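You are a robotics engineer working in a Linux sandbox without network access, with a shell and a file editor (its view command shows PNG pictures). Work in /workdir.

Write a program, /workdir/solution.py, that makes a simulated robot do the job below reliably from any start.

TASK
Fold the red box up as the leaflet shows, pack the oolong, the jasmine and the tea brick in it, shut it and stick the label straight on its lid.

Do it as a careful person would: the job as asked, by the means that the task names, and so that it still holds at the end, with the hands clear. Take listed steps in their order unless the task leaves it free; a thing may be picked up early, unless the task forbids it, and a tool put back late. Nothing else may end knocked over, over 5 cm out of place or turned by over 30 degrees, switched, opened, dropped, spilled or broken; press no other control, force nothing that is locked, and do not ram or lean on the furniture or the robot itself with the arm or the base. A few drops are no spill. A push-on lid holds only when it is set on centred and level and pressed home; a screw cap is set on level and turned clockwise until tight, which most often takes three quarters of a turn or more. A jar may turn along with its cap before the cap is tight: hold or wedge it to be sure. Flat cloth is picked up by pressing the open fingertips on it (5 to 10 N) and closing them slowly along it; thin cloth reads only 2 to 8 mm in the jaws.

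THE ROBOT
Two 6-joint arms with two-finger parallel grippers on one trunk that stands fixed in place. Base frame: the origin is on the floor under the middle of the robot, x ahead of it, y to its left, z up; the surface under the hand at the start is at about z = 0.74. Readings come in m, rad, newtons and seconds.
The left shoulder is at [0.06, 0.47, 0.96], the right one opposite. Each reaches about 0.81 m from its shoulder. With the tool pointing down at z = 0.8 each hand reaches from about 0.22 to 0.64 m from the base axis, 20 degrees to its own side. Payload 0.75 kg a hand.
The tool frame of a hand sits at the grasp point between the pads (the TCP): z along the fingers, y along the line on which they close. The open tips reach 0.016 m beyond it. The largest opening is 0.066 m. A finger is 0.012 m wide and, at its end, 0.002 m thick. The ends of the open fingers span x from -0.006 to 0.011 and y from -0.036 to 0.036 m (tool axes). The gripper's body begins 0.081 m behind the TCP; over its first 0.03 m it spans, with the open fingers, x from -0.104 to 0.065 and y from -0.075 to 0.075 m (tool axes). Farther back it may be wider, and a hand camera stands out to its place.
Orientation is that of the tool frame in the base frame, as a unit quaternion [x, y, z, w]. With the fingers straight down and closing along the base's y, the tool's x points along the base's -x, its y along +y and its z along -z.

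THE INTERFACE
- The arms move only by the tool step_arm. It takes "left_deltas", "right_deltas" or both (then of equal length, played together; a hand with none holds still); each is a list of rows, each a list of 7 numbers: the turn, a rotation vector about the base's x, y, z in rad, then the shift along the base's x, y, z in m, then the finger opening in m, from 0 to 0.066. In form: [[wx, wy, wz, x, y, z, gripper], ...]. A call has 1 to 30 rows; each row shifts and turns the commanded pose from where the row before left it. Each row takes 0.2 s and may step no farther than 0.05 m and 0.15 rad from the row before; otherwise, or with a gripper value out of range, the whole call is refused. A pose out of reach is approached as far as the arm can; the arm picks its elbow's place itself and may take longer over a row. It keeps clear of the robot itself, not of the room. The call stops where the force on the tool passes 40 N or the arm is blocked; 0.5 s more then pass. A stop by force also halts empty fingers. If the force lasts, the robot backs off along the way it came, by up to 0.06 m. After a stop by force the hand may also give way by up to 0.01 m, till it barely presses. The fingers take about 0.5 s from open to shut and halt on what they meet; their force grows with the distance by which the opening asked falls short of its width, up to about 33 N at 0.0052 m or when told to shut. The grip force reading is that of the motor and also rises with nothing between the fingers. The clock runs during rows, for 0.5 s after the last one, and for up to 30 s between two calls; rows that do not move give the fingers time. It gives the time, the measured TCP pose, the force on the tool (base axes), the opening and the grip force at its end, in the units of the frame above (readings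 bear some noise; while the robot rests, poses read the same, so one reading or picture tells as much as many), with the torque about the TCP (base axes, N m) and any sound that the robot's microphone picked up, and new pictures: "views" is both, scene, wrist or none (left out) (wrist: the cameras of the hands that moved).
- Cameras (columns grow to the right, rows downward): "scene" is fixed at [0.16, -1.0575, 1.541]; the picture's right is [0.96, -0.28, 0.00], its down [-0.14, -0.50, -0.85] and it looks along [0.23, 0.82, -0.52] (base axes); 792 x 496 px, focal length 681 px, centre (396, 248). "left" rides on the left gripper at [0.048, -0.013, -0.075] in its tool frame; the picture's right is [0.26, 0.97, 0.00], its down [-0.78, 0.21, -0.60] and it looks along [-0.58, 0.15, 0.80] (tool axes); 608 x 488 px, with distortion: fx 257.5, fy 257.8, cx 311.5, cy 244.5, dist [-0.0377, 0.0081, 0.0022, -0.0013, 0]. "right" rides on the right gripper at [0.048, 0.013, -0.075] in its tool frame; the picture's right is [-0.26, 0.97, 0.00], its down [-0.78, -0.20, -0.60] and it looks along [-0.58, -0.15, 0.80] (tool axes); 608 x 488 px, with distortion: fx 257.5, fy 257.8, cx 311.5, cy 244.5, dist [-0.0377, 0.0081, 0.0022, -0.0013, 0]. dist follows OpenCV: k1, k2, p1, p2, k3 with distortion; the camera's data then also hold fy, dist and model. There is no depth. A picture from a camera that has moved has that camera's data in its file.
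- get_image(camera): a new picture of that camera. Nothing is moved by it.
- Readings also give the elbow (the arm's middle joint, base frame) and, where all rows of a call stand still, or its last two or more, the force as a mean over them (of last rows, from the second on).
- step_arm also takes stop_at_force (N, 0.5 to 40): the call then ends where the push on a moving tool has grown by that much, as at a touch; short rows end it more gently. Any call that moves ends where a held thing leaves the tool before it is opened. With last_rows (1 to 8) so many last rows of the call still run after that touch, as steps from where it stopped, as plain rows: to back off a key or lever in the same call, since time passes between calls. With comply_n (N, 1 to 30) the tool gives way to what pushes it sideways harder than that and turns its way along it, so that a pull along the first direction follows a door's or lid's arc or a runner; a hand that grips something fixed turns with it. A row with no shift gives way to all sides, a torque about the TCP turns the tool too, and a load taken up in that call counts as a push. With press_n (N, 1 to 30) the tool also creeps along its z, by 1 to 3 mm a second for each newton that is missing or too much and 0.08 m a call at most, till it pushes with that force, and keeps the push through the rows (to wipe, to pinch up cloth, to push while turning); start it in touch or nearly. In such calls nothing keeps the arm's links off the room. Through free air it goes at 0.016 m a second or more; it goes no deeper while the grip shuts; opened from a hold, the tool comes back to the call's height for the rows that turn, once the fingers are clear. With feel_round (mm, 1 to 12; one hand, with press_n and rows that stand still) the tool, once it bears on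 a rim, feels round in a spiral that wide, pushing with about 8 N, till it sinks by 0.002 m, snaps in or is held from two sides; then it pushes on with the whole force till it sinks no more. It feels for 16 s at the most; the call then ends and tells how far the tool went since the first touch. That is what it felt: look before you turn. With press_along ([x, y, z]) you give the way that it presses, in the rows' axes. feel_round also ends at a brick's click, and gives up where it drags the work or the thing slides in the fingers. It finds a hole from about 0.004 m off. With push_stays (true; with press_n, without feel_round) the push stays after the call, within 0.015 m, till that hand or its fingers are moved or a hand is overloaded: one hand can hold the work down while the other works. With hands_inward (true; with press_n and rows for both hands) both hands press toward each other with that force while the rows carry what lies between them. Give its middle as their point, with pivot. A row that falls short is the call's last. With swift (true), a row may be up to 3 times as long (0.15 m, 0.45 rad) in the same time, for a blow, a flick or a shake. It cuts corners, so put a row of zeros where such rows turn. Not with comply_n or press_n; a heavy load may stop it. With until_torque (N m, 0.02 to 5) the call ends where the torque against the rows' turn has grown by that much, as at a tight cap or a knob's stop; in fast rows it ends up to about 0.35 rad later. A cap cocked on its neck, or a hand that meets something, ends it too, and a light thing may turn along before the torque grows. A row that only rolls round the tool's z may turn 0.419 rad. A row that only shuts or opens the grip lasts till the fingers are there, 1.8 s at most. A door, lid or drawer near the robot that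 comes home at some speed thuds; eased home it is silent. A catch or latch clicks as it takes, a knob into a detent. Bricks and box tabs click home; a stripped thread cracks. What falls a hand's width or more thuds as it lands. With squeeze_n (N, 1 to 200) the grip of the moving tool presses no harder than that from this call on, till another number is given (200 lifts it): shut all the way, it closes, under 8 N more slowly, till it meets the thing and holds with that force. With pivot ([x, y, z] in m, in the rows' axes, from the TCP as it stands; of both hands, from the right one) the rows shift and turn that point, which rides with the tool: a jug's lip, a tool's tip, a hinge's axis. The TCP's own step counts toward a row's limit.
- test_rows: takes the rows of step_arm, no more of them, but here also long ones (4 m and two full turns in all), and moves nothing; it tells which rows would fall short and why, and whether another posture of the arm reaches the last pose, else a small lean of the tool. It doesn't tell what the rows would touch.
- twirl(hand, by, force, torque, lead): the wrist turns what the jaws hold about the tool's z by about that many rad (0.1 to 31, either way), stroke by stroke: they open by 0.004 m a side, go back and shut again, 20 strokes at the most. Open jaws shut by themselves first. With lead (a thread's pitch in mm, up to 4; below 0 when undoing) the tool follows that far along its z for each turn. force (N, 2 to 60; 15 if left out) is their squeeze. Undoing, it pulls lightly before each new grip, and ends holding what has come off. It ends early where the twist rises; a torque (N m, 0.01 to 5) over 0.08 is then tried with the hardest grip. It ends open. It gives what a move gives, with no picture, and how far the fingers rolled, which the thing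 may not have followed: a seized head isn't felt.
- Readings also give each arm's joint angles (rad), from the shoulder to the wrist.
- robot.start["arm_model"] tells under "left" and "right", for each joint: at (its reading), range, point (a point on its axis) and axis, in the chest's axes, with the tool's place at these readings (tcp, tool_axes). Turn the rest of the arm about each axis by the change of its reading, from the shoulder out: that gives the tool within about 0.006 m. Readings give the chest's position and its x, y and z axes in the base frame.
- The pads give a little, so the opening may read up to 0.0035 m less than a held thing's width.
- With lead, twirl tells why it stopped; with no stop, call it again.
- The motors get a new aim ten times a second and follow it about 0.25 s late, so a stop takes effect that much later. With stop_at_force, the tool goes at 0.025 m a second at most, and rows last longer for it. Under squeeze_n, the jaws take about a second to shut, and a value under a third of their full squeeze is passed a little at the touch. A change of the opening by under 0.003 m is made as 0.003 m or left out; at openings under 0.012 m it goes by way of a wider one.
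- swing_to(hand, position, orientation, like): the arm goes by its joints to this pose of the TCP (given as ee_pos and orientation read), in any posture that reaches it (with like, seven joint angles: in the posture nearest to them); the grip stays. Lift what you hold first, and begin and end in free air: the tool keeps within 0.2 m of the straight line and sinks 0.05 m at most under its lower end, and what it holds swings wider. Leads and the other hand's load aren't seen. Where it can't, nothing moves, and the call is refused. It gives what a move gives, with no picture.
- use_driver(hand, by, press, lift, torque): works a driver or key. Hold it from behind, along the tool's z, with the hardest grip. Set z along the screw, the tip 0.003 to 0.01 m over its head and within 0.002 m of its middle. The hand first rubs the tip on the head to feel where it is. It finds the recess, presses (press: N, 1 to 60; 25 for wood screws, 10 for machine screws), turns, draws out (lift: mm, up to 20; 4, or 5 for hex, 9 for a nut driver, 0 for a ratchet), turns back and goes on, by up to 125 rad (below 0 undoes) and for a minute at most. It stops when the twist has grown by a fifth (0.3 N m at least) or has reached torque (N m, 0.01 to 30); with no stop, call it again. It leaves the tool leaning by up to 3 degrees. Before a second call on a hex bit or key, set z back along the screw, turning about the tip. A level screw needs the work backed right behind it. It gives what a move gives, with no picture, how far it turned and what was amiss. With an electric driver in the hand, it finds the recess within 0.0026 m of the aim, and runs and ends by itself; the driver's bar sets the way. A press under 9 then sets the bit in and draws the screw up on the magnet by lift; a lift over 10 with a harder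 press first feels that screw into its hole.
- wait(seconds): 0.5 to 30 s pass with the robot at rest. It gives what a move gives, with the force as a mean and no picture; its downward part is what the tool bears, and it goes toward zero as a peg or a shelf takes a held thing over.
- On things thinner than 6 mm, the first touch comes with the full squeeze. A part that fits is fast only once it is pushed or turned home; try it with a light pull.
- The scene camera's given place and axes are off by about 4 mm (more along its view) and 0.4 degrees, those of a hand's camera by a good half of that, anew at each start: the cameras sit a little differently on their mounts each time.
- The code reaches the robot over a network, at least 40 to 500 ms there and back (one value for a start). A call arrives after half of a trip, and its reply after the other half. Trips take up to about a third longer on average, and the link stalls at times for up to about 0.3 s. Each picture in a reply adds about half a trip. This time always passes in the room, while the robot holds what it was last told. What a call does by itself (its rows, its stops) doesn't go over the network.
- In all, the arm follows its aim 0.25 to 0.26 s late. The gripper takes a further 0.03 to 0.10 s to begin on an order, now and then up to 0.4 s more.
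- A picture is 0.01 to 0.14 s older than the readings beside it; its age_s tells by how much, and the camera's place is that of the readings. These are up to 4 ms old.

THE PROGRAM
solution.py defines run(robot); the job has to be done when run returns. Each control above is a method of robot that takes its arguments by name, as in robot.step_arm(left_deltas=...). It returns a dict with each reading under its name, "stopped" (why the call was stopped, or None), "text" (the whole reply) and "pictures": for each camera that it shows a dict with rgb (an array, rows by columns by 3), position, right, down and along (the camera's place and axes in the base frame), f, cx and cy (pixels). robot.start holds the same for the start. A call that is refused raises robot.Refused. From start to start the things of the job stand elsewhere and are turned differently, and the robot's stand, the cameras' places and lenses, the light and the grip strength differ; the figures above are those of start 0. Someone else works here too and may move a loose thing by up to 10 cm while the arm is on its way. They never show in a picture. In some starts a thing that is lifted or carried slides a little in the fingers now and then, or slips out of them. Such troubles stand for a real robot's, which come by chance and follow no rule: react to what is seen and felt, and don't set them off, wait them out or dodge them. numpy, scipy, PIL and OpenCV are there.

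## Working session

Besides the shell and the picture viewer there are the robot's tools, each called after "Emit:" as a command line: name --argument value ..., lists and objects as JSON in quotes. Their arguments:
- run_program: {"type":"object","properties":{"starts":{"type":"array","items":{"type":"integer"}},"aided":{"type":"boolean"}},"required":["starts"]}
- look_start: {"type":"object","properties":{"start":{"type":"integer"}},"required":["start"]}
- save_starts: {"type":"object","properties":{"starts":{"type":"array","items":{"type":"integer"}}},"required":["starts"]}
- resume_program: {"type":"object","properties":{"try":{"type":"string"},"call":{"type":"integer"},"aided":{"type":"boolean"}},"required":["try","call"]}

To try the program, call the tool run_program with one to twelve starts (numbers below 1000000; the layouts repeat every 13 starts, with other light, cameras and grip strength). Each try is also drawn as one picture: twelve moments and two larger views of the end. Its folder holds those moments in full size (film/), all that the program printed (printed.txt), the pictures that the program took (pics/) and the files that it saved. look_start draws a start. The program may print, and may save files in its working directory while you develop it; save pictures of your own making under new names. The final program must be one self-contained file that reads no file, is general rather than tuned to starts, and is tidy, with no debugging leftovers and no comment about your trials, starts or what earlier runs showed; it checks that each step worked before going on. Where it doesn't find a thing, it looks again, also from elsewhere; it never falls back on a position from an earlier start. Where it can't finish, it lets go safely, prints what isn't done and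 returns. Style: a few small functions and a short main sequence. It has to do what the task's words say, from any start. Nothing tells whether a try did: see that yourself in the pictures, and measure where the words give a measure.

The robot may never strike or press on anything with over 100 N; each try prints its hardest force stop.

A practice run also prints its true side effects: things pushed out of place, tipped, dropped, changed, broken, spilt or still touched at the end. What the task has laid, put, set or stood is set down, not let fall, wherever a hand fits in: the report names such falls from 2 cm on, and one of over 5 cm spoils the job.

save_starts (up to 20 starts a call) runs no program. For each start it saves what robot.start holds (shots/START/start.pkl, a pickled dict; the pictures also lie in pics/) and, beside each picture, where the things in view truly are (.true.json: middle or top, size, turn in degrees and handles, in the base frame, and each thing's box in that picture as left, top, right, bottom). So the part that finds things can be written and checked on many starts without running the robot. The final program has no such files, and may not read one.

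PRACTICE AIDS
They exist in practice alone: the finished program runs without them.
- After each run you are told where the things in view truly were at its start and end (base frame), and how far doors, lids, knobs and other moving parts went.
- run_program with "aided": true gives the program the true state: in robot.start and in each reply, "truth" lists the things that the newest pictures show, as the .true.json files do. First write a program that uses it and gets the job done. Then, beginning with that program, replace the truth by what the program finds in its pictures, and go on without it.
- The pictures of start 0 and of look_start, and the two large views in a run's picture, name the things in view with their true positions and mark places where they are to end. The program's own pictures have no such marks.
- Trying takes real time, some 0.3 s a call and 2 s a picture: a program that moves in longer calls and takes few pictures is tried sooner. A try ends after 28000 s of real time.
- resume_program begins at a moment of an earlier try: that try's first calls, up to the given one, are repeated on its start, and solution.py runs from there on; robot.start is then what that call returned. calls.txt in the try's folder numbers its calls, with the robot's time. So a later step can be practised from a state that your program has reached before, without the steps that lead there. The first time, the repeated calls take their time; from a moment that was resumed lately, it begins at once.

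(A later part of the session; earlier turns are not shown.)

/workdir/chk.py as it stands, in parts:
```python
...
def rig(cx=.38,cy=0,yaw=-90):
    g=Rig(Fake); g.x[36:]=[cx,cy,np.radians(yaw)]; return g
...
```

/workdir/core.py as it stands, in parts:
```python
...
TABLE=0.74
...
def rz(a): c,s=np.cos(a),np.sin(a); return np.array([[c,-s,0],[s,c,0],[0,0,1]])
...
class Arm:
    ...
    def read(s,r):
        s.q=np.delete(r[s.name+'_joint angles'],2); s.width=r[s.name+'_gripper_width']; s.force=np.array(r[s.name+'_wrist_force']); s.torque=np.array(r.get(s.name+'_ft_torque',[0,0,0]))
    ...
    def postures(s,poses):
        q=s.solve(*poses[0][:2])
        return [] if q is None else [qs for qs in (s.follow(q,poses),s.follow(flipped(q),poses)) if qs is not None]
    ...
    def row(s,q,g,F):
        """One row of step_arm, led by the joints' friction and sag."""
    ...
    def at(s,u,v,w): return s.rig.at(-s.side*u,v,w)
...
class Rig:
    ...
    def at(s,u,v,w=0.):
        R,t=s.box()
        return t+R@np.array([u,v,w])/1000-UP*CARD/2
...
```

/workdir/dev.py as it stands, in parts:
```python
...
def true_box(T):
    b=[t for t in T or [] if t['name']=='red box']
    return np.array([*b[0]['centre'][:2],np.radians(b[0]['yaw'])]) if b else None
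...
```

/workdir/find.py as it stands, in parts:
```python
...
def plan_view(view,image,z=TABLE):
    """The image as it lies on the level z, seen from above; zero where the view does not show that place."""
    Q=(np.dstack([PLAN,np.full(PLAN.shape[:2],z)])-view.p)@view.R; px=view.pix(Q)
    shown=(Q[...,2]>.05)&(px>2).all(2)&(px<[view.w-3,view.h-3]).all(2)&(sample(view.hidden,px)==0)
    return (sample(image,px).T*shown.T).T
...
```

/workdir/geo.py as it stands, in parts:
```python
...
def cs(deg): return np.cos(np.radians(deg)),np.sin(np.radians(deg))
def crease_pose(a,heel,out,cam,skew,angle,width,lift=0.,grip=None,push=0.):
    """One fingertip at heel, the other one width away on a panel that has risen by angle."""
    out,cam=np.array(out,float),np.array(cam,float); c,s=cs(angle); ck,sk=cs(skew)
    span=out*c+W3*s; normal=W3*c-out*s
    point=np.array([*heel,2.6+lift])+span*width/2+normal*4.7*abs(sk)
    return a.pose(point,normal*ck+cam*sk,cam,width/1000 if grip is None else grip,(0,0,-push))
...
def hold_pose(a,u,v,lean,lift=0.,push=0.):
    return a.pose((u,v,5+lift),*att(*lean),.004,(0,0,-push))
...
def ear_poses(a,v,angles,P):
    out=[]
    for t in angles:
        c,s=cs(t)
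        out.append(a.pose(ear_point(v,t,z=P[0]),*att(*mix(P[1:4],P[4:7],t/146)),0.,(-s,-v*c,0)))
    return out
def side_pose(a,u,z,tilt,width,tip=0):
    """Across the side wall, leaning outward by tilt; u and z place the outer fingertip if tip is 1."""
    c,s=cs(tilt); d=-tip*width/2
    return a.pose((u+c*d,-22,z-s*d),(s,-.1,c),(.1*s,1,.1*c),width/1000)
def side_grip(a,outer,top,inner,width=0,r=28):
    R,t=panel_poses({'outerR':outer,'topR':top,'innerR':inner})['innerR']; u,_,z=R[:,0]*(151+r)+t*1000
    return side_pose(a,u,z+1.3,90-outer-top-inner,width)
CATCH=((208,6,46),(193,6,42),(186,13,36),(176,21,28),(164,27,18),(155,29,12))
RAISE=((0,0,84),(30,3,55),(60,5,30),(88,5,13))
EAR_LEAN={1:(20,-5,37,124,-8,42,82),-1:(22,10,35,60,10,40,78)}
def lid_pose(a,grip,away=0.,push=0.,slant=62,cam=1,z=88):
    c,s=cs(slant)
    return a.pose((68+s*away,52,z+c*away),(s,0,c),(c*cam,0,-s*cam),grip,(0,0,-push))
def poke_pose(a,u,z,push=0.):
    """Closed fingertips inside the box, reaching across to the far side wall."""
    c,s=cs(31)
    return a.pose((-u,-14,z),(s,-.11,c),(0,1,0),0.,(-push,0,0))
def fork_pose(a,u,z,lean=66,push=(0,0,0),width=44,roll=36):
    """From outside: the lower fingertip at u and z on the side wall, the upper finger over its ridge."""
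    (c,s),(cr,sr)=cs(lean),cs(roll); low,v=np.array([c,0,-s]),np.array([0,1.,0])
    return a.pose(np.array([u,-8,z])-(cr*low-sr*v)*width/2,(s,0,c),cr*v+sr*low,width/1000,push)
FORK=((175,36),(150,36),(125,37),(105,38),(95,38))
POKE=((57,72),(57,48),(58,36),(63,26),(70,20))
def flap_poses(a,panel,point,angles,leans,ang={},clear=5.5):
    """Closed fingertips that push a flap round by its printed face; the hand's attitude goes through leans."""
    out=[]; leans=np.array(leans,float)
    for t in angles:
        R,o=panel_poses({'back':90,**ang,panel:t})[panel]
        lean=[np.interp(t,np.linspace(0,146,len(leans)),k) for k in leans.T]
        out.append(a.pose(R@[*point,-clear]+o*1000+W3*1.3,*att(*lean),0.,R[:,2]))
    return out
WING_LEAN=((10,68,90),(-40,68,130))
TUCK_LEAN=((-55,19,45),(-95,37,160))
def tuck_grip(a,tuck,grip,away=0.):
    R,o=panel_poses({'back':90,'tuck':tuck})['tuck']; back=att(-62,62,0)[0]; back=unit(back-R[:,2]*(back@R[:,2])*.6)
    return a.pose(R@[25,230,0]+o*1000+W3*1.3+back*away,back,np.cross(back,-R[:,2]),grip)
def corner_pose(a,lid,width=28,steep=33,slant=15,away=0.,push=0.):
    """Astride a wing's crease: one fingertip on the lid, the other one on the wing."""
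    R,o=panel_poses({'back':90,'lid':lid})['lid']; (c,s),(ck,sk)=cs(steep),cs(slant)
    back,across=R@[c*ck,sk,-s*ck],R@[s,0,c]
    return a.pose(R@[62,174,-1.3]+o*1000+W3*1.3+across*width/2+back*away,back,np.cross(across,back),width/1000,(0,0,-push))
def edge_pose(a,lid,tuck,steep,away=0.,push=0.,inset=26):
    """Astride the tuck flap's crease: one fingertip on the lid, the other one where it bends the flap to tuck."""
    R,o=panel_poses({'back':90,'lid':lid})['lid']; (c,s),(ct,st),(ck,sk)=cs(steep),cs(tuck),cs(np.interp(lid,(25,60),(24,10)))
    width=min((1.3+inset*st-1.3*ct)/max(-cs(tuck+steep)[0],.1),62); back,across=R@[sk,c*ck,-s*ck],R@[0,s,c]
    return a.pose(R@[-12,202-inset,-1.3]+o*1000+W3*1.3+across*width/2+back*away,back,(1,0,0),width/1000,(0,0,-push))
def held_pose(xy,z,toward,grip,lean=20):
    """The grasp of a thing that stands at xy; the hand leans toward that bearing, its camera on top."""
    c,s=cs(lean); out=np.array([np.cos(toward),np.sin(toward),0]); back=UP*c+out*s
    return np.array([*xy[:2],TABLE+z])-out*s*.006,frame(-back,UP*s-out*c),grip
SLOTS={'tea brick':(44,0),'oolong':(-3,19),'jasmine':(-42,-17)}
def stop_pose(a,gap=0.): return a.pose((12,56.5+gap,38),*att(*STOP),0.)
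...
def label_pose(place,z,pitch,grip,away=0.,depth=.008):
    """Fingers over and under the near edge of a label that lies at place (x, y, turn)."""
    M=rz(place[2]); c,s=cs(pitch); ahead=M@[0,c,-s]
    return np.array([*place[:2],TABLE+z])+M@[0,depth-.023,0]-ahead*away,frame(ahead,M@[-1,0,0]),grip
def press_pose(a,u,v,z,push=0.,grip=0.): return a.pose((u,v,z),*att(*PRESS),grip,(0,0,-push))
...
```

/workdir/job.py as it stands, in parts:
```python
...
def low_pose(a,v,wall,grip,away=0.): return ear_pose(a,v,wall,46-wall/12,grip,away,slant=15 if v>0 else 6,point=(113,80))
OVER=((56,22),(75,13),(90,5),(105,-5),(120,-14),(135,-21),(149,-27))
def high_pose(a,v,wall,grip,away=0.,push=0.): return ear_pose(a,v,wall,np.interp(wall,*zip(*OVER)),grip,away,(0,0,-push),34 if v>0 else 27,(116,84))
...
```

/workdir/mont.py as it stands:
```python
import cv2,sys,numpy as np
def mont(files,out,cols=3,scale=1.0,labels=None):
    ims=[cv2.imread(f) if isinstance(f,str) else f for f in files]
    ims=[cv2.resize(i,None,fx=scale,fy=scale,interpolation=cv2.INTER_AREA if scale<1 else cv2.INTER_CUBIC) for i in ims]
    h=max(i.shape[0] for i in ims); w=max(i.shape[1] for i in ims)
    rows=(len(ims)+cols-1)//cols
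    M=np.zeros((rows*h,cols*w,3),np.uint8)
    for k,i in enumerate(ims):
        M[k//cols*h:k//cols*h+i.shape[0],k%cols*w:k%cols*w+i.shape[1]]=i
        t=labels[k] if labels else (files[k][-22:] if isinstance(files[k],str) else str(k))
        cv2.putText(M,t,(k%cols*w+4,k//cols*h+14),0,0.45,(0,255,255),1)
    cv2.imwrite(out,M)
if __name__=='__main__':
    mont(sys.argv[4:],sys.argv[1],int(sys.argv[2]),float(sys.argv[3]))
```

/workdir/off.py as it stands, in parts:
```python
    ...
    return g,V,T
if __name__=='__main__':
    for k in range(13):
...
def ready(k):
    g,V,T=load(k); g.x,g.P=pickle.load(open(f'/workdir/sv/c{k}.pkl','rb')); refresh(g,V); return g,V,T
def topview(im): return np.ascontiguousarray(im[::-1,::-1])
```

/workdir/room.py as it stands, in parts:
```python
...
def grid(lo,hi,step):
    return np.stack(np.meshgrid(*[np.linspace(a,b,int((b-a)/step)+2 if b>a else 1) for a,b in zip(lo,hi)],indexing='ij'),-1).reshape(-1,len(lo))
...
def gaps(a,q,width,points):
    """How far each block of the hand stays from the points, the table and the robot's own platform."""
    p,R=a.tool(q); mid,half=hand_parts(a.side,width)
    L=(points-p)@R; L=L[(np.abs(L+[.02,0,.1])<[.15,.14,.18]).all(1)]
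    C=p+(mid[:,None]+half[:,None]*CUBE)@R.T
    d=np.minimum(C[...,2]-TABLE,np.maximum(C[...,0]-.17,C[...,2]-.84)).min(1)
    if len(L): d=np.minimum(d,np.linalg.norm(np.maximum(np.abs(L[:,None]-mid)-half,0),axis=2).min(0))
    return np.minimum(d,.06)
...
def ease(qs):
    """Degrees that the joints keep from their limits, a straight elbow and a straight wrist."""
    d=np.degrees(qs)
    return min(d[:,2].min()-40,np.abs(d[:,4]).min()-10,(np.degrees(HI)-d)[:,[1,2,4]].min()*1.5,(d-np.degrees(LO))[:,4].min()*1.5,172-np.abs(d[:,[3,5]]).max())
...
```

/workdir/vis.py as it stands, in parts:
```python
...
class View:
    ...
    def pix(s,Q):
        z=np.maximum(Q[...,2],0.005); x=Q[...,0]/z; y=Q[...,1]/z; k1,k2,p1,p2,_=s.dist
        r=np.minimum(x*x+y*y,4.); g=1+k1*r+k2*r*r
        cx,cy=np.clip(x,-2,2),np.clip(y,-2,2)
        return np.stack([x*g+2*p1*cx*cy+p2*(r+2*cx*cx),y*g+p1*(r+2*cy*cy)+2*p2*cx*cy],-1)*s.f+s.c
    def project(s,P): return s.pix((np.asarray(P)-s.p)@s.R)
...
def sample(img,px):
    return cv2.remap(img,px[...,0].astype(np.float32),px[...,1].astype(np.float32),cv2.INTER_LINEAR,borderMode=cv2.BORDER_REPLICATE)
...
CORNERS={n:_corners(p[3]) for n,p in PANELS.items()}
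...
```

View /workdir/v/a.png

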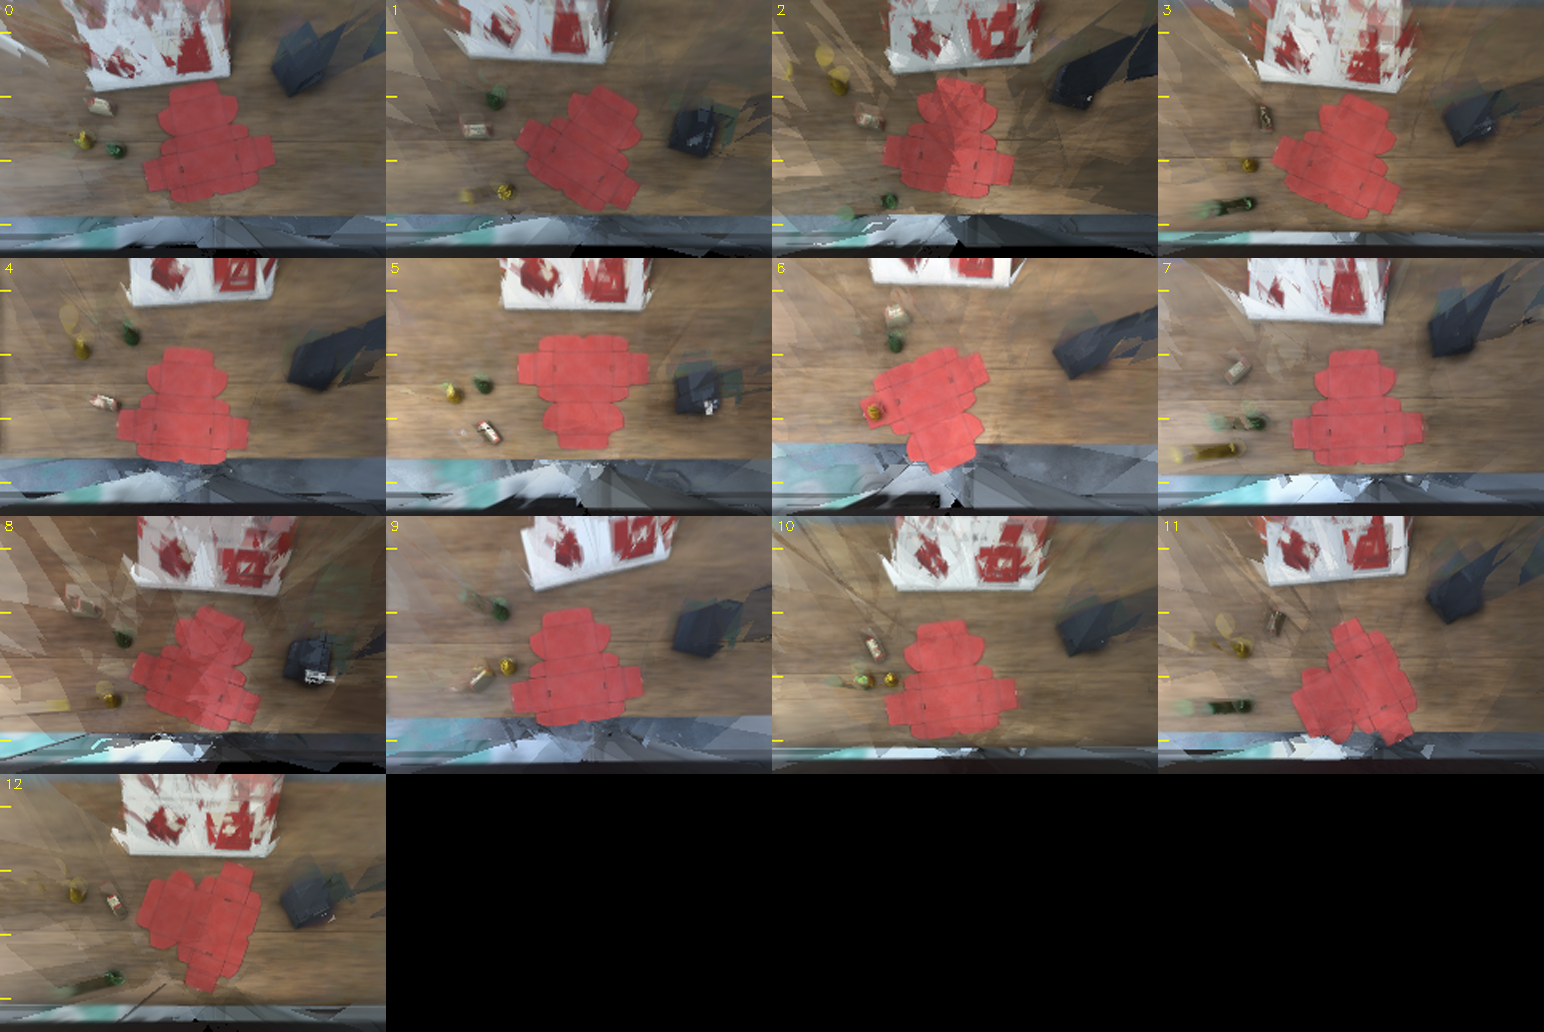

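```bash
cd /workdir; cat > feas.py <<'E'
exec(open('/workdir/chk.py').read())
def stages(g):
    L,R=g.arms; S={}
    def lever(a,edge,skew):
        heel=np.array(edge)-[56,0]
        return [crease_pose(a,heel,(1,0,0),(0,-1,0),skew,k,56,lift=l) for k,l in ((-3,60),(-3,0),(42,0))]
    for a in g.arms: S['inner'+a.name[0]]=(a,lever(a,(201,-25),14))
    for v in (-1,1):
        S[f'crease{v}']=(L,lever(L,(138.5,71*v),22 if v>0 else 12))
        S[f'lift{v}']=(L,[low_pose(L,v,0,.044,50)]+[low_pose(L,v,w,0) for w in (0,30,64 if v>0 else 54)])
        S[f'turn{v}']=(L,[high_pose(L,v,56,.056,55)]+[high_pose(L,v,w,0) for w,_ in OVER])
        for a in g.arms: S[f'ear{v}'+a.name[0]]=(a,ear_poses(a,v,(-32,0,50,95,146),EAR_LEAN[v]))
    S['hold']=(R,[hold_pose(R,-5,10,(-25,20,0))]); S['hold2']=(R,[hold_pose(R,0,-5,(-40,19,128))]); S['hold3']=(R,[hold_pose(R,76,-9,(-52,16,145))])
    for a in g.arms:
        n=a.name[0]
        S['raise'+n]=(a,[side_pose(a,u,z,6,w,1) for u,z,w in CATCH[::5]]+[side_grip(a,*k) for k in RAISE])
        S['fork'+n]=(a,[fork_pose(a,*k) for k in FORK[::4]]+[fork_pose(a,93,18)])
        S['poke'+n]=(a,[poke_pose(a,*k) for k in (POKE[0],POKE[-1],(83,11))])
        S['lid'+n]=(a,[lid_pose(a,.05,75),lid_pose(a,0)])
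        S['wing'+n]=(a,flap_poses(a,'wingR',(115,166),(-30,0,50,95,146),WING_LEAN))
        S['corner'+n]=(a,[corner_pose(a,0,45,away=50)]+[corner_pose(a,k,10,22) for k in (0,35,70)])
    S['tuck']=(L,flap_poses(L,'tuck',(25,236),(-30,0,50,95,146),TUCK_LEAN)); S['tgrip']=(L,[tuck_grip(L,80,.05,55),tuck_grip(L,80,0)])
    S['stop']=(R,[stop_pose(R)]); S['edge']=(L,[edge_pose(L,30,40,50,45)]+[edge_pose(L,*k) for k in ((30,120,30),(69,112,34),(90,20,62))])
    for n,s in SLOTS.items(): S['slot'+n[0]]=(L,[held_pose(g.at(*s),z,g.x[38]-np.pi/2,0) for z in (.1,.015)])
    Q=np.r_[g.at(22,0)[:2],g.x[38]]; S['label']=(R,[label_pose(Q,.1,32,0),label_pose(Q,.064,32,0),label_pose(Q,.07,32,0,.02)]); S['press']=(L,[press_pose(L,-18,12,54),press_pose(L,-55,0,54)])
    return S
def score(a,poses):
    o=a.postures(poses)
    if not o: return -50
    qs=max(o,key=ease); low=min(gaps(a,q,0,np.zeros((0,3)))[:4].min() for q in qs[::2])
    return min(ease(qs),low*1000+5)
if __name__=='__main__':
    import sys
    for yaw in map(float,sys.argv[1:]):
        print('yaw',yaw)
        for cx in (.34,.36,.38,.40,.42):
            for cy in (-.03,0,.02,.04,.06):
                g=rig(cx,cy,yaw); r=sorted((round(score(*s)),n) for n,s in stages(g).items())
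                print(cx,cy,*[f'{n}:{m}' for m,n in r if m<7])
E
time python3 feas.py -90
```

```text
yaw -90.0
0.34 -0.03 crease1:-50 lift-1:-15 slott:0 label:1
0.34 0 lift-1:-15 label:1 crease1:5
0.34 0.02 lift-1:-15 label:1
0.34 0.04 lift-1:-15 label:1
0.34 0.06 lift-1:-15 label:1
0.36 -0.03 crease1:-50 slott:-6 lift-1:5
0.36 0 crease1:0 lift-1:5
0.36 0.02 lift-1:5
0.36 0.04 lift-1:5
0.36 0.06 lift-1:5
0.38 -0.03 crease1:-50 slott:-50 edge:0 crease-1:4
0.38 0 crease1:-50
0.38 0.02 crease1:3
0.38 0.04
0.38 0.06 stop:3
0.4 -0.03 crease-1:-50 crease1:-50 slott:-50 edge:-13 tuck:-1 press:2 sloto:6
0.4 0 crease1:-50 slott:2 edge:5
0.4 0.02 crease1:-50
0.4 0.04 stop:2 crease1:6
0.4 0.06 stop:-50 poker:1 raiser:1 innerr:6
0.42 -0.03 crease-1:-50 crease1:-50 edge:-50 slott:-50 tuck:-13 press:-10 sloto:-1
0.42 0 crease1:-50 edge:-6 slott:-5 stop:5 tuck:6
0.42 0.02 crease1:-50 stop:-50 edge:4
0.42 0.04 stop:-50 crease1:0 cornerr:5 raiser:5 poker:6
0.42 0.06 poker:-50 stop:-50 raiser:-8 cornerr:1 innerr:2 hold:4
real	0m2.409s
user	0m2.516s
sys	0m0.065s
```

```bash
cd /workdir; python3 feas.py -100 -80 | grep -v '^0.34\|-0.03'
```

```text
yaw -100.0
0.36 0 crease1:2
0.36 0.02
0.36 0.04 ear1r:6
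0.36 0.06 ear1r:5
0.38 0 crease1:-50 cornerl:2 edge:2
0.38 0.02 crease1:5 cornerl:6
0.38 0.04
0.38 0.06 raiser:4 poker:5 ear1r:6 innerr:6
0.4 0 cornerl:-50 crease1:-50 edge:-10 lift1:2
0.4 0.02 cornerl:-50 crease1:0 edge:1 lift1:5
0.4 0.04 cornerl:-50
0.4 0.06 raiser:-3 poker:-2 innerr:2 cornerl:3
0.42 0 cornerl:-50 crease1:-50 edge:-50 lift1:-50 tuck:-1 press:1 slott:6
0.42 0.02 cornerl:-50 crease1:-50 lift1:-50 edge:-12
0.42 0.04 cornerl:-50 edge:0 lift1:0 crease1:2 raiser:2 poker:3 innerr:5
0.42 0.06 cornerl:-50 innerr:-50 poker:-50 raiser:-14 lift1:4 stop:5 hold:6 raisel:6
yaw -80.0
0.36 0 crease1:-50 lift-1:-15 slott:4
0.36 0.02 lift-1:-15 crease1:6 stop:6
0.36 0.04 stop:-50 lift-1:-15 cornerr:4
0.36 0.06 cornerr:-50 stop:-50 lift-1:-15 pokel:6
0.38 0 crease1:-50 lift-1:-4 slott:-2 cornerr:2 stop:4
0.38 0.02 cornerr:-50 stop:-50 lift-1:-4 crease1:2
0.38 0.04 cornerr:-50 stop:-50 lift-1:-4
0.38 0.06 cornerr:-50 stop:-50 lift-1:-4
0.4 0 cornerr:-50 crease1:-50 stop:-50 slott:-11 crease-1:3 lift1:5
0.4 0.02 cornerr:-50 crease1:-50 stop:-50 slott:4
0.4 0.04 cornerr:-50 stop:-50 crease1:4
0.4 0.06 cornerr:-50 stop:-50 poker:3 raiser:4
0.42 0 cornerr:-50 crease-1:-50 crease1:-50 slott:-50 stop:-50 lift1:6
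0.42 0.02 cornerr:-50 crease1:-50 stop:-50 slott:-3
0.42 0.04 cornerr:-50 crease1:-50 stop:-50
0.42 0.06 cornerr:-50 poker:-50 stop:-50 raiser:-4 hold:1 crease1:5 innerr:6
```

```bash
cd /workdir; python3 - <<'E'
exec(open('off.py').read().replace("__main__","x"))
rows=[]
for k in range(13):
    g,V,T=ready(k); row=[]
    for n in ('oolong','jasmine','tea brick','label'):
        c=np.array(T[n]['centre']); cand=[]
        for v in V:
            p=v.project(c); 
            if (c-v.p)@v.R[:,2]>.05 and 40<p[0]<v.w-40 and 40<p[1]<v.h-40 and not v.hidden[int(p[1]),int(p[0])]: cand.append((v,p))
        for j in range(4):
            if j<len(cand):
                v,p=cand[j*len(cand)//4 if len(cand)>4 else j]; r=max(int(v.f[0]*.06/np.linalg.norm(c-v.p)),20)
                row.append(cv2.resize(cv2.getRectSubPix(v.rgb[...,::-1].copy(),(2*r,2*r),tuple(map(float,p))),(84,84)))
            else: row.append(np.zeros((84,84,3),np.uint8))
    rows.append(np.hstack(row))
cv2.imwrite('v/a.png',np.vstack(rows))
E
```

```text
(no output)
```

View /workdir/v/a.png

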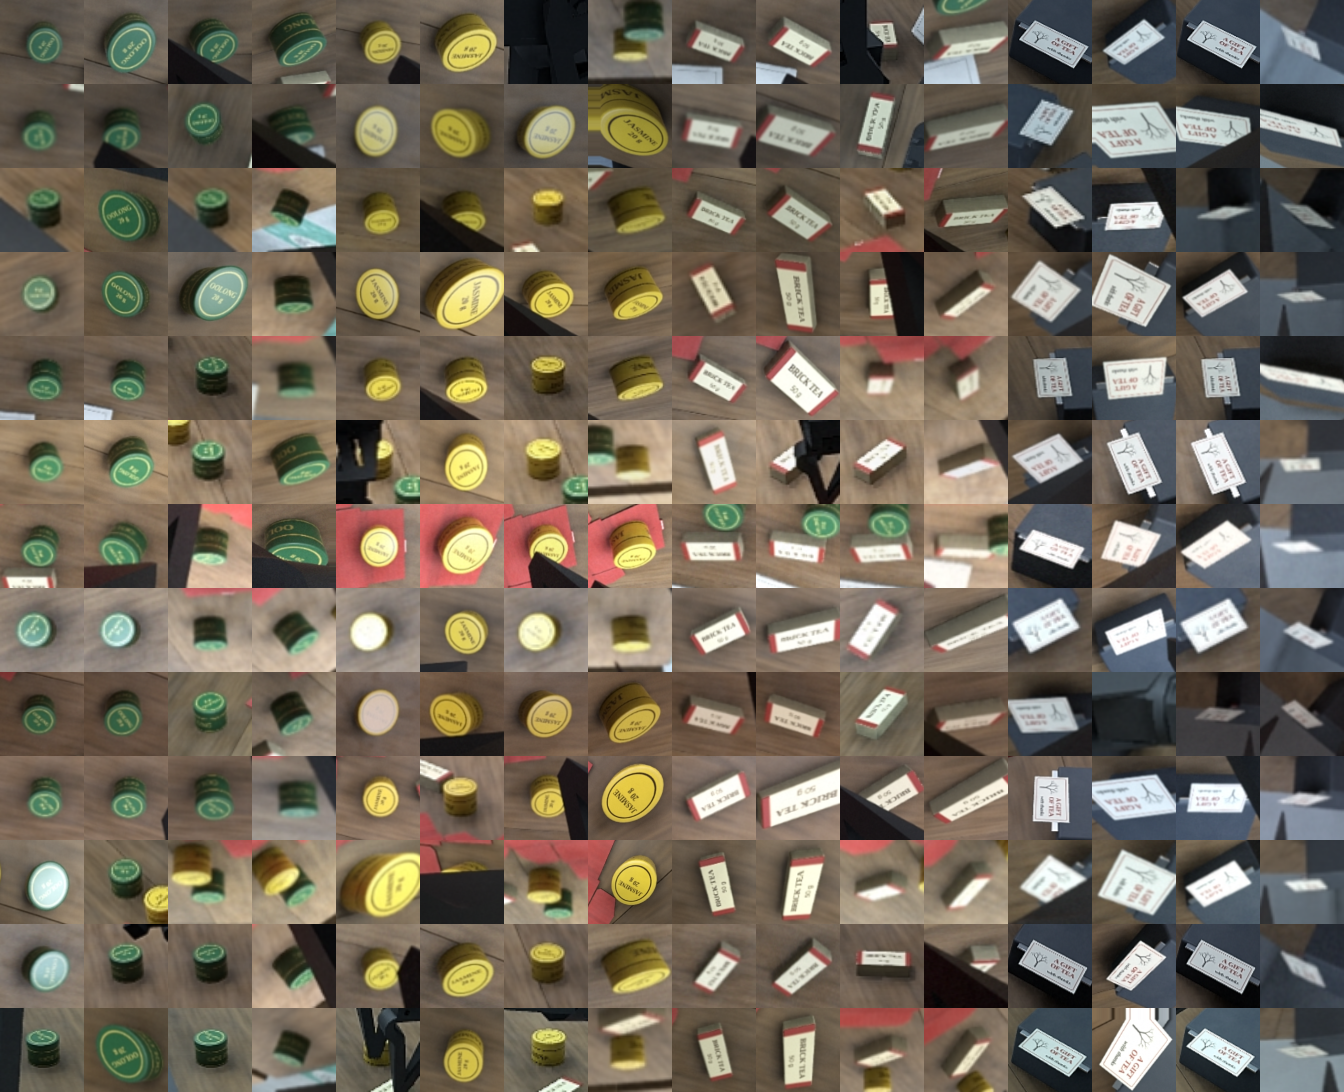

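```bash
cd /workdir; python3 - <<'E'
exec(open('off.py').read().replace("__main__","x"))
np.set_printoptions(precision=2)
S={}
for k in range(13):
    g,V,T=ready(k)
    for v in V:
        P=plan_view(v,np.dstack([v.im,v.redness]))[40:100,20:-20].reshape(-1,4); ok=(P[:,:3].max(1)>42)&(P[:,3]<.35)&(P[:,0]>P[:,2])
        if ok.sum()<200: continue
        wood=np.median(np.log(P[ok,:3]+6),0); S.setdefault('wood',[]).append([wood[0]-wood[1],wood[1]-wood[2],np.exp(wood[1])/100])
        for n,h,pts in (('oolong',.036,[(0,0)]),('jasmine',.036,[(0,0)]),('tea brick',.022,[(0,0)]),('band',.022,0),('label',.075,[(0,0)])):
            t=T['tea brick' if n=='band' else n]; c=np.r_[t['centre'][:2],TABLE+h]
            if n=='band': c=c+rz(np.radians(t['yaw']))@[.034,0,0]
            Q=c+grid((-.012,-.012,0),(.012,.012,0),.003)*(0.15 if n=='band' else 1); p=v.project(Q)
            if (c-v.p)@v.R[:,2]>.05 and (p>3).all() and (p<[v.w-4,v.h-4]).all() and not sample(v.hidden,p[None]).any() and (v.p-c)[2]>.6*np.linalg.norm((v.p-c)[:2]) and v.arm:
                col=np.median(np.log(sample(v.im,p[None])[0]+6),0)-wood
                S.setdefault(n,[]).append([col[1]-col[0],col[1]-col[2],col[2]])
for n,a in S.items(): print(n,len(a),*[np.percentile(np.array(a)[:,j],[2,10,50,90,98]) for j in range(3)])
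E
```

```text
wood 260 [0.07 0.1  0.14 0.18 0.22] [0.07 0.13 0.18 0.24 0.26] [0.69 0.86 1.05 1.39 1.49]
oolong 35 [0.27 0.36 0.54 0.61 0.69] [-0.14 -0.1   0.15  0.19  0.22] [-0.14 -0.09  0.07  0.69  0.85]
tea brick 39 [0.11 0.13 0.14 0.15 0.16] [-0.19 -0.15 -0.07 -0.05 -0.04] [0.65 0.7  0.82 0.91 1.02]
band 45 [-0.5  -0.44 -0.22  0.11  0.13] [-0.16 -0.14 -0.08 -0.05 -0.01] [-0.42 -0.25  0.21  0.83  0.91]
jasmine 43 [0.03 0.04 0.07 0.12 0.14] [0.05 0.27 0.6  0.73 0.84] [-0.17 -0.11  0.09  0.37  0.79]
label 35 [0.12 0.13 0.17 0.19 0.2 ] [-0.24 -0.23 -0.19 -0.17 -0.14] [0.8  0.88 0.98 1.08 1.14]
```

```bash
cd /workdir; cat > find.py <<'E'
# ---------------------------------------------------------------- finding things
SIZE={'oolong':(.046,.046,.036),'jasmine':(.046,.046,.036),'tea brick':(.076,.032,.022),'label':(.074,.046,.075)}
CELL=.005
def plan_grid(middle,half,cell):
    return np.stack(np.meshgrid(*[m+cell*np.arange(-round(h/cell),round(h/cell)+1) for m,h in zip(middle,half)],indexing='ij'),-1)
PLAN=plan_grid((.5,0),(.4,.7),CELL)
def plan_view(view,image,plan=PLAN,height=0.):
    """The image as it lies on a level over the table, seen from above, and where the view shows that level."""
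    Q=(np.dstack([plan,np.full(plan.shape[:2],TABLE+height)])-view.p)@view.R; px=view.pix(Q)
    shown=(Q[...,2]>.04)&(px>2).all(2)&(px<[view.w-3,view.h-3]).all(2)&(sample(view.hidden,px)==0)
    return sample(image,px)*shown,shown.astype(np.float32)
def mosaic(views,shade,plan=PLAN,height=0.):
    """The mean of a shade over the views that show each place; steep views count most."""
    total,weight=0,1e-4
    for v in views:
        image,shown=plan_view(v,v.shades[shade],plan,height); rise=v.p[2]-TABLE-height
        steep=(rise**2/(rise**2+((plan-v.p[:2])**2).sum(2))).astype(np.float32)**2
        total,weight=total+image*steep,weight+shown*steep
    return total/weight,weight
def ramp(x,lo,hi): return np.clip((x-lo)/(hi-lo),0,1).astype(np.float32)
def shade(view):
    """How far each pixel is red, green, yellow, pale or wooden, judged against the wood in the same picture."""
    light=np.log(view.im+6); r,g,b=np.moveaxis(light,2,0); lit=view.bright>42
    wooden=lit&(view.redness<.33)&(r>b+.1)&(r>g+.02)&(view.hidden==0)
    r,g,b=np.moveaxis(light-np.median(light[wooden] if wooden.any() else light[0],0),2,0)
    view.shades={'red':ramp(view.redness,.3,.5)*lit,'green':ramp(g-r,.2,.36)*ramp(g-b,-.3,-.15),'yellow':ramp(g-b,.2,.42)*ramp(g-r,.3,.2)*ramp(g-r,-.3,-.15),
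                 'pale':ramp(b,.35,.62),'wood':ramp(np.abs(g-r),.12,.06)*ramp(np.abs(g-b),.2,.12)*ramp(np.abs(b),.7,.5)}
    view.shades['oolong']=np.maximum(view.shades['green'],.5*view.shades['pale'])
    view.shades['jasmine']=np.maximum(view.shades['yellow'],.5*view.shades['pale'])
def stamp(outlines,cell,n):
    """Outlines drawn into a square of cells around their origin."""
    m=np.zeros((2*n+1,2*n+1),np.uint8)
    for C in outlines: cv2.fillPoly(m,[np.round((C/cell+n)[:,::-1]*8).astype(np.int32)],255,shift=3)
    return m.astype(np.float32)/255
def slide(image,kernel): return cv2.filter2D(image,-1,kernel/kernel.sum(),borderType=cv2.BORDER_CONSTANT)
def turned(points,yaw): return np.asarray(points)@rz(yaw)[:2,:2].T
def oblong(u0,u1,half): return np.array([(u0,-half),(u1,-half),(u1,half),(u0,half)])
def best_of(scores,plan):
    """The highest score with its place and turn, from a picture of scores for each turn."""
    yaw=max(scores,key=lambda k:scores[k].max())
    return scores[yaw].max(),np.r_[plan.reshape(-1,2)[scores[yaw].argmax()],yaw]
def spot_blank(views):
    red,weight=mosaic(views,'red'); votes=(2*red-1)*np.minimum(weight*5,1)
    return best_of({yaw:slide(votes,stamp([turned(C,yaw) for C in CORNERS.values()],CELL,55)) for yaw in np.radians(range(-180,180,5))},PLAN)
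def spot(views,name,plan,allowed=1.,yaws=range(0,180,10)):
    """Where the top of a thing stands out most from what lies around it."""
    l,w,h=SIZE[name]; cell=plan[1,0,0]-plan[0,0,0]; n=int(.06/cell); rim=.008
    image,weight=mosaic(views,name if l==w else 'pale',plan,h); shown=np.minimum(weight*8,1)
    def contrast(inner,outer):
        inside=stamp([inner],cell,n); ring=stamp([outer],cell,n)-inside
        return slide(image*shown,inside)-slide(image*shown,ring)/(slide(shown,ring)+.05)
    if l==w:
        disc=np.array([cs(a) for a in range(0,360,15)])*l/2; middle=plan.mean((0,1))
        smear=np.mean([(v.p[:2]-middle)*h/(v.p[2]-TABLE) for v in views],0) if len(views)<3 else np.zeros(2)
        def outline(disc): return cv2.convexHull(np.vstack([disc,disc+smear]).astype(np.float32))[:,0]
        return best_of({0.:contrast(outline(disc),outline(disc*(1+2*rim/l)))*allowed},plan)
    red=mosaic(views,'red',plan,h)[0]*shown; scores={}; end=l/2-.008*(name=='tea brick')
    for yaw in np.radians(yaws):
        scores[yaw]=contrast(turned(oblong(-end,end,w/2),yaw),turned(oblong(-end-rim,end+rim,w/2+rim),yaw))*allowed
        if end<l/2: scores[yaw]*=.75+.25*slide(red,stamp([turned(oblong(k*end,k*l/2,w/2),yaw) for k in (1,-1)],cell,n))
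    return best_of(scores,plan)
def spot_closely(views,name,place,reach=.02):
    """The same on a fine grid around a place."""
    if reach>.02: place=spot(views,name,plan_grid(place[:2],(reach+.05,)*2,.003))[1]
    plan=plan_grid(place[:2],(.07,.07),.001)
    return spot(views,name,plan,np.abs(plan-place[:2]).max(2)<.02,np.degrees(place[2])+np.arange(-12,13,1.5))
E
cat > t_find.py <<'E'
exec(open('off.py').read().replace("__main__","x"))
for k in range(13):
    g,V,T=ready(k)
    t0=time.time()
    for v in V: shade(v)
    out=[]; P=plan_grid((.5,0),(.32,.55),.004)
    for n in SIZE:
        s,x=spot(V,n,P); s2,x2=spot_closely(V,n,x); t=T[n]
        def err(x): return f"{(x[:2]-t['centre'][:2])*1000}"+(f"{(np.degrees(x[2])-t['yaw']+90)%180-90:.0f}" if SIZE[n][0]>.05 else '')
        out.append(f'{n[0]} {s:.2f} {s2:.2f} {err(x2)}')
    s,b=spot_blank(V[:10]); print(k,*out,f'blank {s:.2f}',(b-true_box(T.values()))*1000,round(time.time()-t0,1))
E
sed -i '/^SIZE=/d' dev.py; python3 t_find.py
```

```text
0 o 0.73 0.76 [-1.  1.] j 0.64 0.64 [1. 3.] t 0.64 0.73 [0. 3.]0 l 0.84 0.86 [ 4. -3.]0 blank 0.81 [ 4.  -3.  52.4] 2.3
1 o 0.70 0.69 [ 7. -1.] j 0.49 0.48 [ 6. -2.] t 0.70 0.78 [ 7. -1.]-2 l 0.87 0.89 [ 4. -6.]0 blank 0.73 [ 7.  -7.  17.5] 2.1
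2 o 0.51 0.57 [5. 2.] j 0.65 0.60 [7. 6.] t 0.63 0.72 [5. 5.]-0 l 0.77 0.76 [10.  1.]0 blank 0.79 [6. 1. 0.] 2.2
3 o 0.73 0.76 [-1.  1.] j 0.61 0.57 [2. 1.] t 0.62 0.72 [2. 1.]0 l 0.79 0.81 [ 0. -5.]-0 blank 0.91 [  1.   -2.  -17.5] 2.2
4 o 0.67 0.65 [1. 4.] j 0.63 0.62 [3. 6.] t 0.71 0.77 [1. 5.]-2 l 0.83 0.85 [3. 1.]-0 blank 0.85 [  0.    2.  -17.5] 2.2
5 o 0.76 0.78 [-2.  3.] j 0.52 0.49 [-3.  2.] t 0.66 0.74 [-1.  4.]0 l 0.80 0.81 [0. 0.]-2 blank 0.88 [1. 1. 0.] 2.2
6 o 0.68 0.66 [-2. -1.] j 0.43 0.41 [-2. -1.] t 0.64 0.69 [ 0. -1.]-2 l 0.87 0.88 [-1. -5.]0 blank 0.83 [-1.   0.  34.9] 2.2
7 o 0.68 0.71 [1. 6.] j 0.45 0.42 [-1.  2.] t 0.58 0.63 [1. 8.]2 l 0.88 0.89 [8. 3.]0 blank 0.80 [ 2.   0.  52.4] 2.0
8 o 0.74 0.75 [ 0. -4.] j 0.54 0.54 [ 0. -6.] t 0.67 0.73 [ 2. -3.]0 l 0.83 0.83 [ 0. -9.]-0 blank 0.87 [ 2. -7.  0.] 2.0
9 o 0.65 0.66 [-4.  3.] j 0.76 0.77 [-4.  1.] t 0.71 0.81 [-4.  2.]0 l 0.89 0.88 [ 1. -1.]0 blank 0.86 [-1.   1.  34.9] 1.9
10 o 0.59 0.63 [3. 4.] j 0.65 0.65 [4. 5.] t 0.64 0.73 [3. 6.]2 l 0.74 0.78 [7. 0.]-1 blank 0.76 [ 3.   1.  34.9] 1.9
11 o 0.70 0.71 [2. 4.] j 0.68 0.65 [3. 4.] t 0.67 0.76 [4. 4.]-2 l 0.87 0.89 [4. 0.]-2 blank 0.69 [  5.    2.  -17.5] 1.9
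12 o 0.64 0.65 [4. 6.] j 0.67 0.64 [6. 4.] t 0.64 0.76 [5. 4.]2 l 0.81 0.86 [ 2. -1.]0 blank 0.87 [  5.    3.  -17.5] 2.0
```

```bash
cd /workdir; cat > t_find.py <<'E'
exec(open('off.py').read().replace("__main__","x"))
rng=np.random.default_rng(0); S={}
for k in range(13):
    g,V,T=ready(k)
    for v in V: shade(v)
    P=plan_grid((.5,0),(.32,.55),.004)
    for n in SIZE:
        x=spot_closely(V,n,spot(V,n,P)[1])[1]
        S.setdefault(n+' second',[]).append([spot(V,n,P,np.linalg.norm(P-x[:2],axis=2)>.05)[0],0,0])
        for j,v in enumerate(V):
            c=np.r_[x[:2],TABLE+SIZE[n][2]]; p=v.project(c+grid((-.03,-.03,0),(.03,.03,0),.03))
            if v.arm and (c-v.p)@v.R[:,2]>.05 and (p>3).all() and (p<[v.w-4,v.h-4]).all() and not sample(v.hidden,p[None]).any() and (v.p-c)[2]>1.*np.linalg.norm((v.p-c)[:2]):
                s,y=spot_closely([v],n,x+np.r_[rng.uniform(-.07,.07,2),0],.11)
                e=np.linalg.norm(y[:2]-x[:2])*1000; S.setdefault(n,[]).append([s*100,e,abs((np.degrees(y[2]-x[2])+90)%180-90) if SIZE[n][0]>.05 else 0])
                if e>7: print(k,j,n,round(s,2),(y-x)*1000)
np.set_printoptions(precision=2)
for n,a in S.items(): print(n,len(a),*[np.percentile(np.array(a)[:,j],[0,10,50,90,100]) for j in range(3)])
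E
python3 t_find.py
```

```text
0 3 oolong 0.66 [7.7 9.3 0. ]
3 10 oolong 0.54 [2.2 9.3 0. ]
5 3 oolong 0.62 [5.8 5.1 0. ]
6 0 oolong 0.71 [ 7.  -0.5  0. ]
6 3 jasmine 0.21 [5.9 9.4 0. ]
8 5 oolong 0.76 [ 6.4 -4.   0. ]
11 0 oolong 0.5 [ 2.3 10.6  0. ]
oolong second 13 [0.22 0.23 0.26 0.29 0.3 ] [0. 0. 0. 0. 0.] [0. 0. 0. 0. 0.]
oolong 21 [49.39 54.01 70.93 76.87 77.48] [ 0.98  1.65  4.5   9.56 12.11] [0. 0. 0. 0. 0.]
jasmine second 13 [0.22 0.23 0.26 0.29 0.3 ] [0. 0. 0. 0. 0.] [0. 0. 0. 0. 0.]
jasmine 19 [21.1  31.93 82.14 87.89 89.19] [ 0.18  1.33  3.29  6.02 11.08] [0. 0. 0. 0. 0.]
tea brick second 13 [0.36 0.36 0.38 0.41 0.5 ] [0. 0. 0. 0. 0.] [0. 0. 0. 0. 0.]
tea brick 27 [68.78 73.12 80.19 84.5  86.82] [0.03 0.53 1.2  1.89 2.25] [0.  0.  0.  2.1 4.5]
label second 13 [0.33 0.42 0.49 0.61 0.62] [0. 0. 0. 0. 0.] [0. 0. 0. 0. 0.]
label 10 [80.97 84.01 87.7  90.16 92.03] [0.11 0.34 0.69 1.36 1.78] [0.   0.   0.   0.15 1.5 ]
```

```bash
cd /workdir; python3 - <<'E'
s=open('find.py').read()
s=s.replace("""    def contrast(inner,outer):
        inside=stamp([inner],cell,n); ring=stamp([outer],cell,n)-inside
""","""    def contrast(top,inner,outer):
        inside=stamp([top],cell,n); ring=stamp([outer],cell,n)-stamp([inner],cell,n)
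""").replace("contrast(outline(disc),outline(disc*","contrast(disc,outline(disc),outline(disc*").replace("""        scores[yaw]=contrast(turned(oblong(-end,end,w/2),yaw),turned""","""        top=turned(oblong(-end,end,w/2),yaw)
        scores[yaw]=contrast(top,top,turned""")
s+='''def map_table(views):
    """The table's near edge, its free top and the foot of the leaflet."""
    wood,red,pale=(mosaic(views,name)[0] for name in ('wood','red','pale')); y=PLAN[0,:,1]
    edge=PLAN[np.argmax(np.median(np.maximum(wood,red)[:,np.abs(y)<.4],1)>.5),0,0]
    sheet=cv2.morphologyEx(((pale>.55)&(PLAN[...,0]>edge+.2)&(np.abs(y)<.4)).astype(np.uint8),cv2.MORPH_OPEN,np.ones((1,9)))
    count,parts,stats,_=cv2.connectedComponentsWithStats(sheet); foot=np.zeros((0,2))
    if count>1:
        sheet=parts==1+stats[1:,cv2.CC_STAT_AREA].argmax(); columns=np.flatnonzero(sheet.any(0))
        foot=PLAN[sheet.argmax(0)[columns],columns]
    return edge,wood>.5,foot
'''
open('find.py','w').write(s)
E
python3 t_find.py | grep -v second; python3 - <<'E'
exec(open('off.py').read().replace("__main__","x"))
from mont import mont
ims=[]
for k in range(13):
    g,V,T=ready(k)
    for v in V: shade(v)
    edge,free,foot=map_table(V)
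    im=np.dstack([mosaic(V,n)[0]*255 for n in ('pale','wood','red')]).astype(np.uint8)
    im[int(round((edge-.1)/CELL))]=(0,255,255)
    for p in foot: im[int(round((p[0]-.1)/CELL)),int(round((p[1]+.7)/CELL))]=(255,255,255)
    ims.append(topview(im)); print(k,round(edge,3),foot[:,0].min().round(3),end='; ')
mont(ims,'v/a.png',4,1.3)
E
```

```text
oolong 21 [56.63 79.5  94.61 96.32 96.64] [0.11 0.44 1.47 3.54 4.06] [0. 0. 0. 0. 0.]
jasmine 19 [28.14 34.75 93.05 96.72 97.06] [0.07 0.37 1.5  2.21 2.49] [0. 0. 0. 0. 0.]
tea brick 27 [68.78 73.12 80.19 84.5  86.82] [0.03 0.53 1.2  1.89 2.25] [0.  0.  0.  2.1 4.5]
label 10 [80.97 84.01 87.7  90.16 92.03] [0.11 0.34 0.69 1.36 1.78] [0.   0.   0.   0.15 1.5 ]
0 0.23 0.62; 1 0.235 0.705; 2 0.235 0.68; 3 0.19 0.615; 4 0.28 0.75; 5 0.275 0.74; 6 0.325 0.81; 7 0.23 0.7; 8 0.225 0.655; 9 0.275 0.68; 10 0.2 0.67; 11 0.23 0.69; 12 0.2 0.645; 
```

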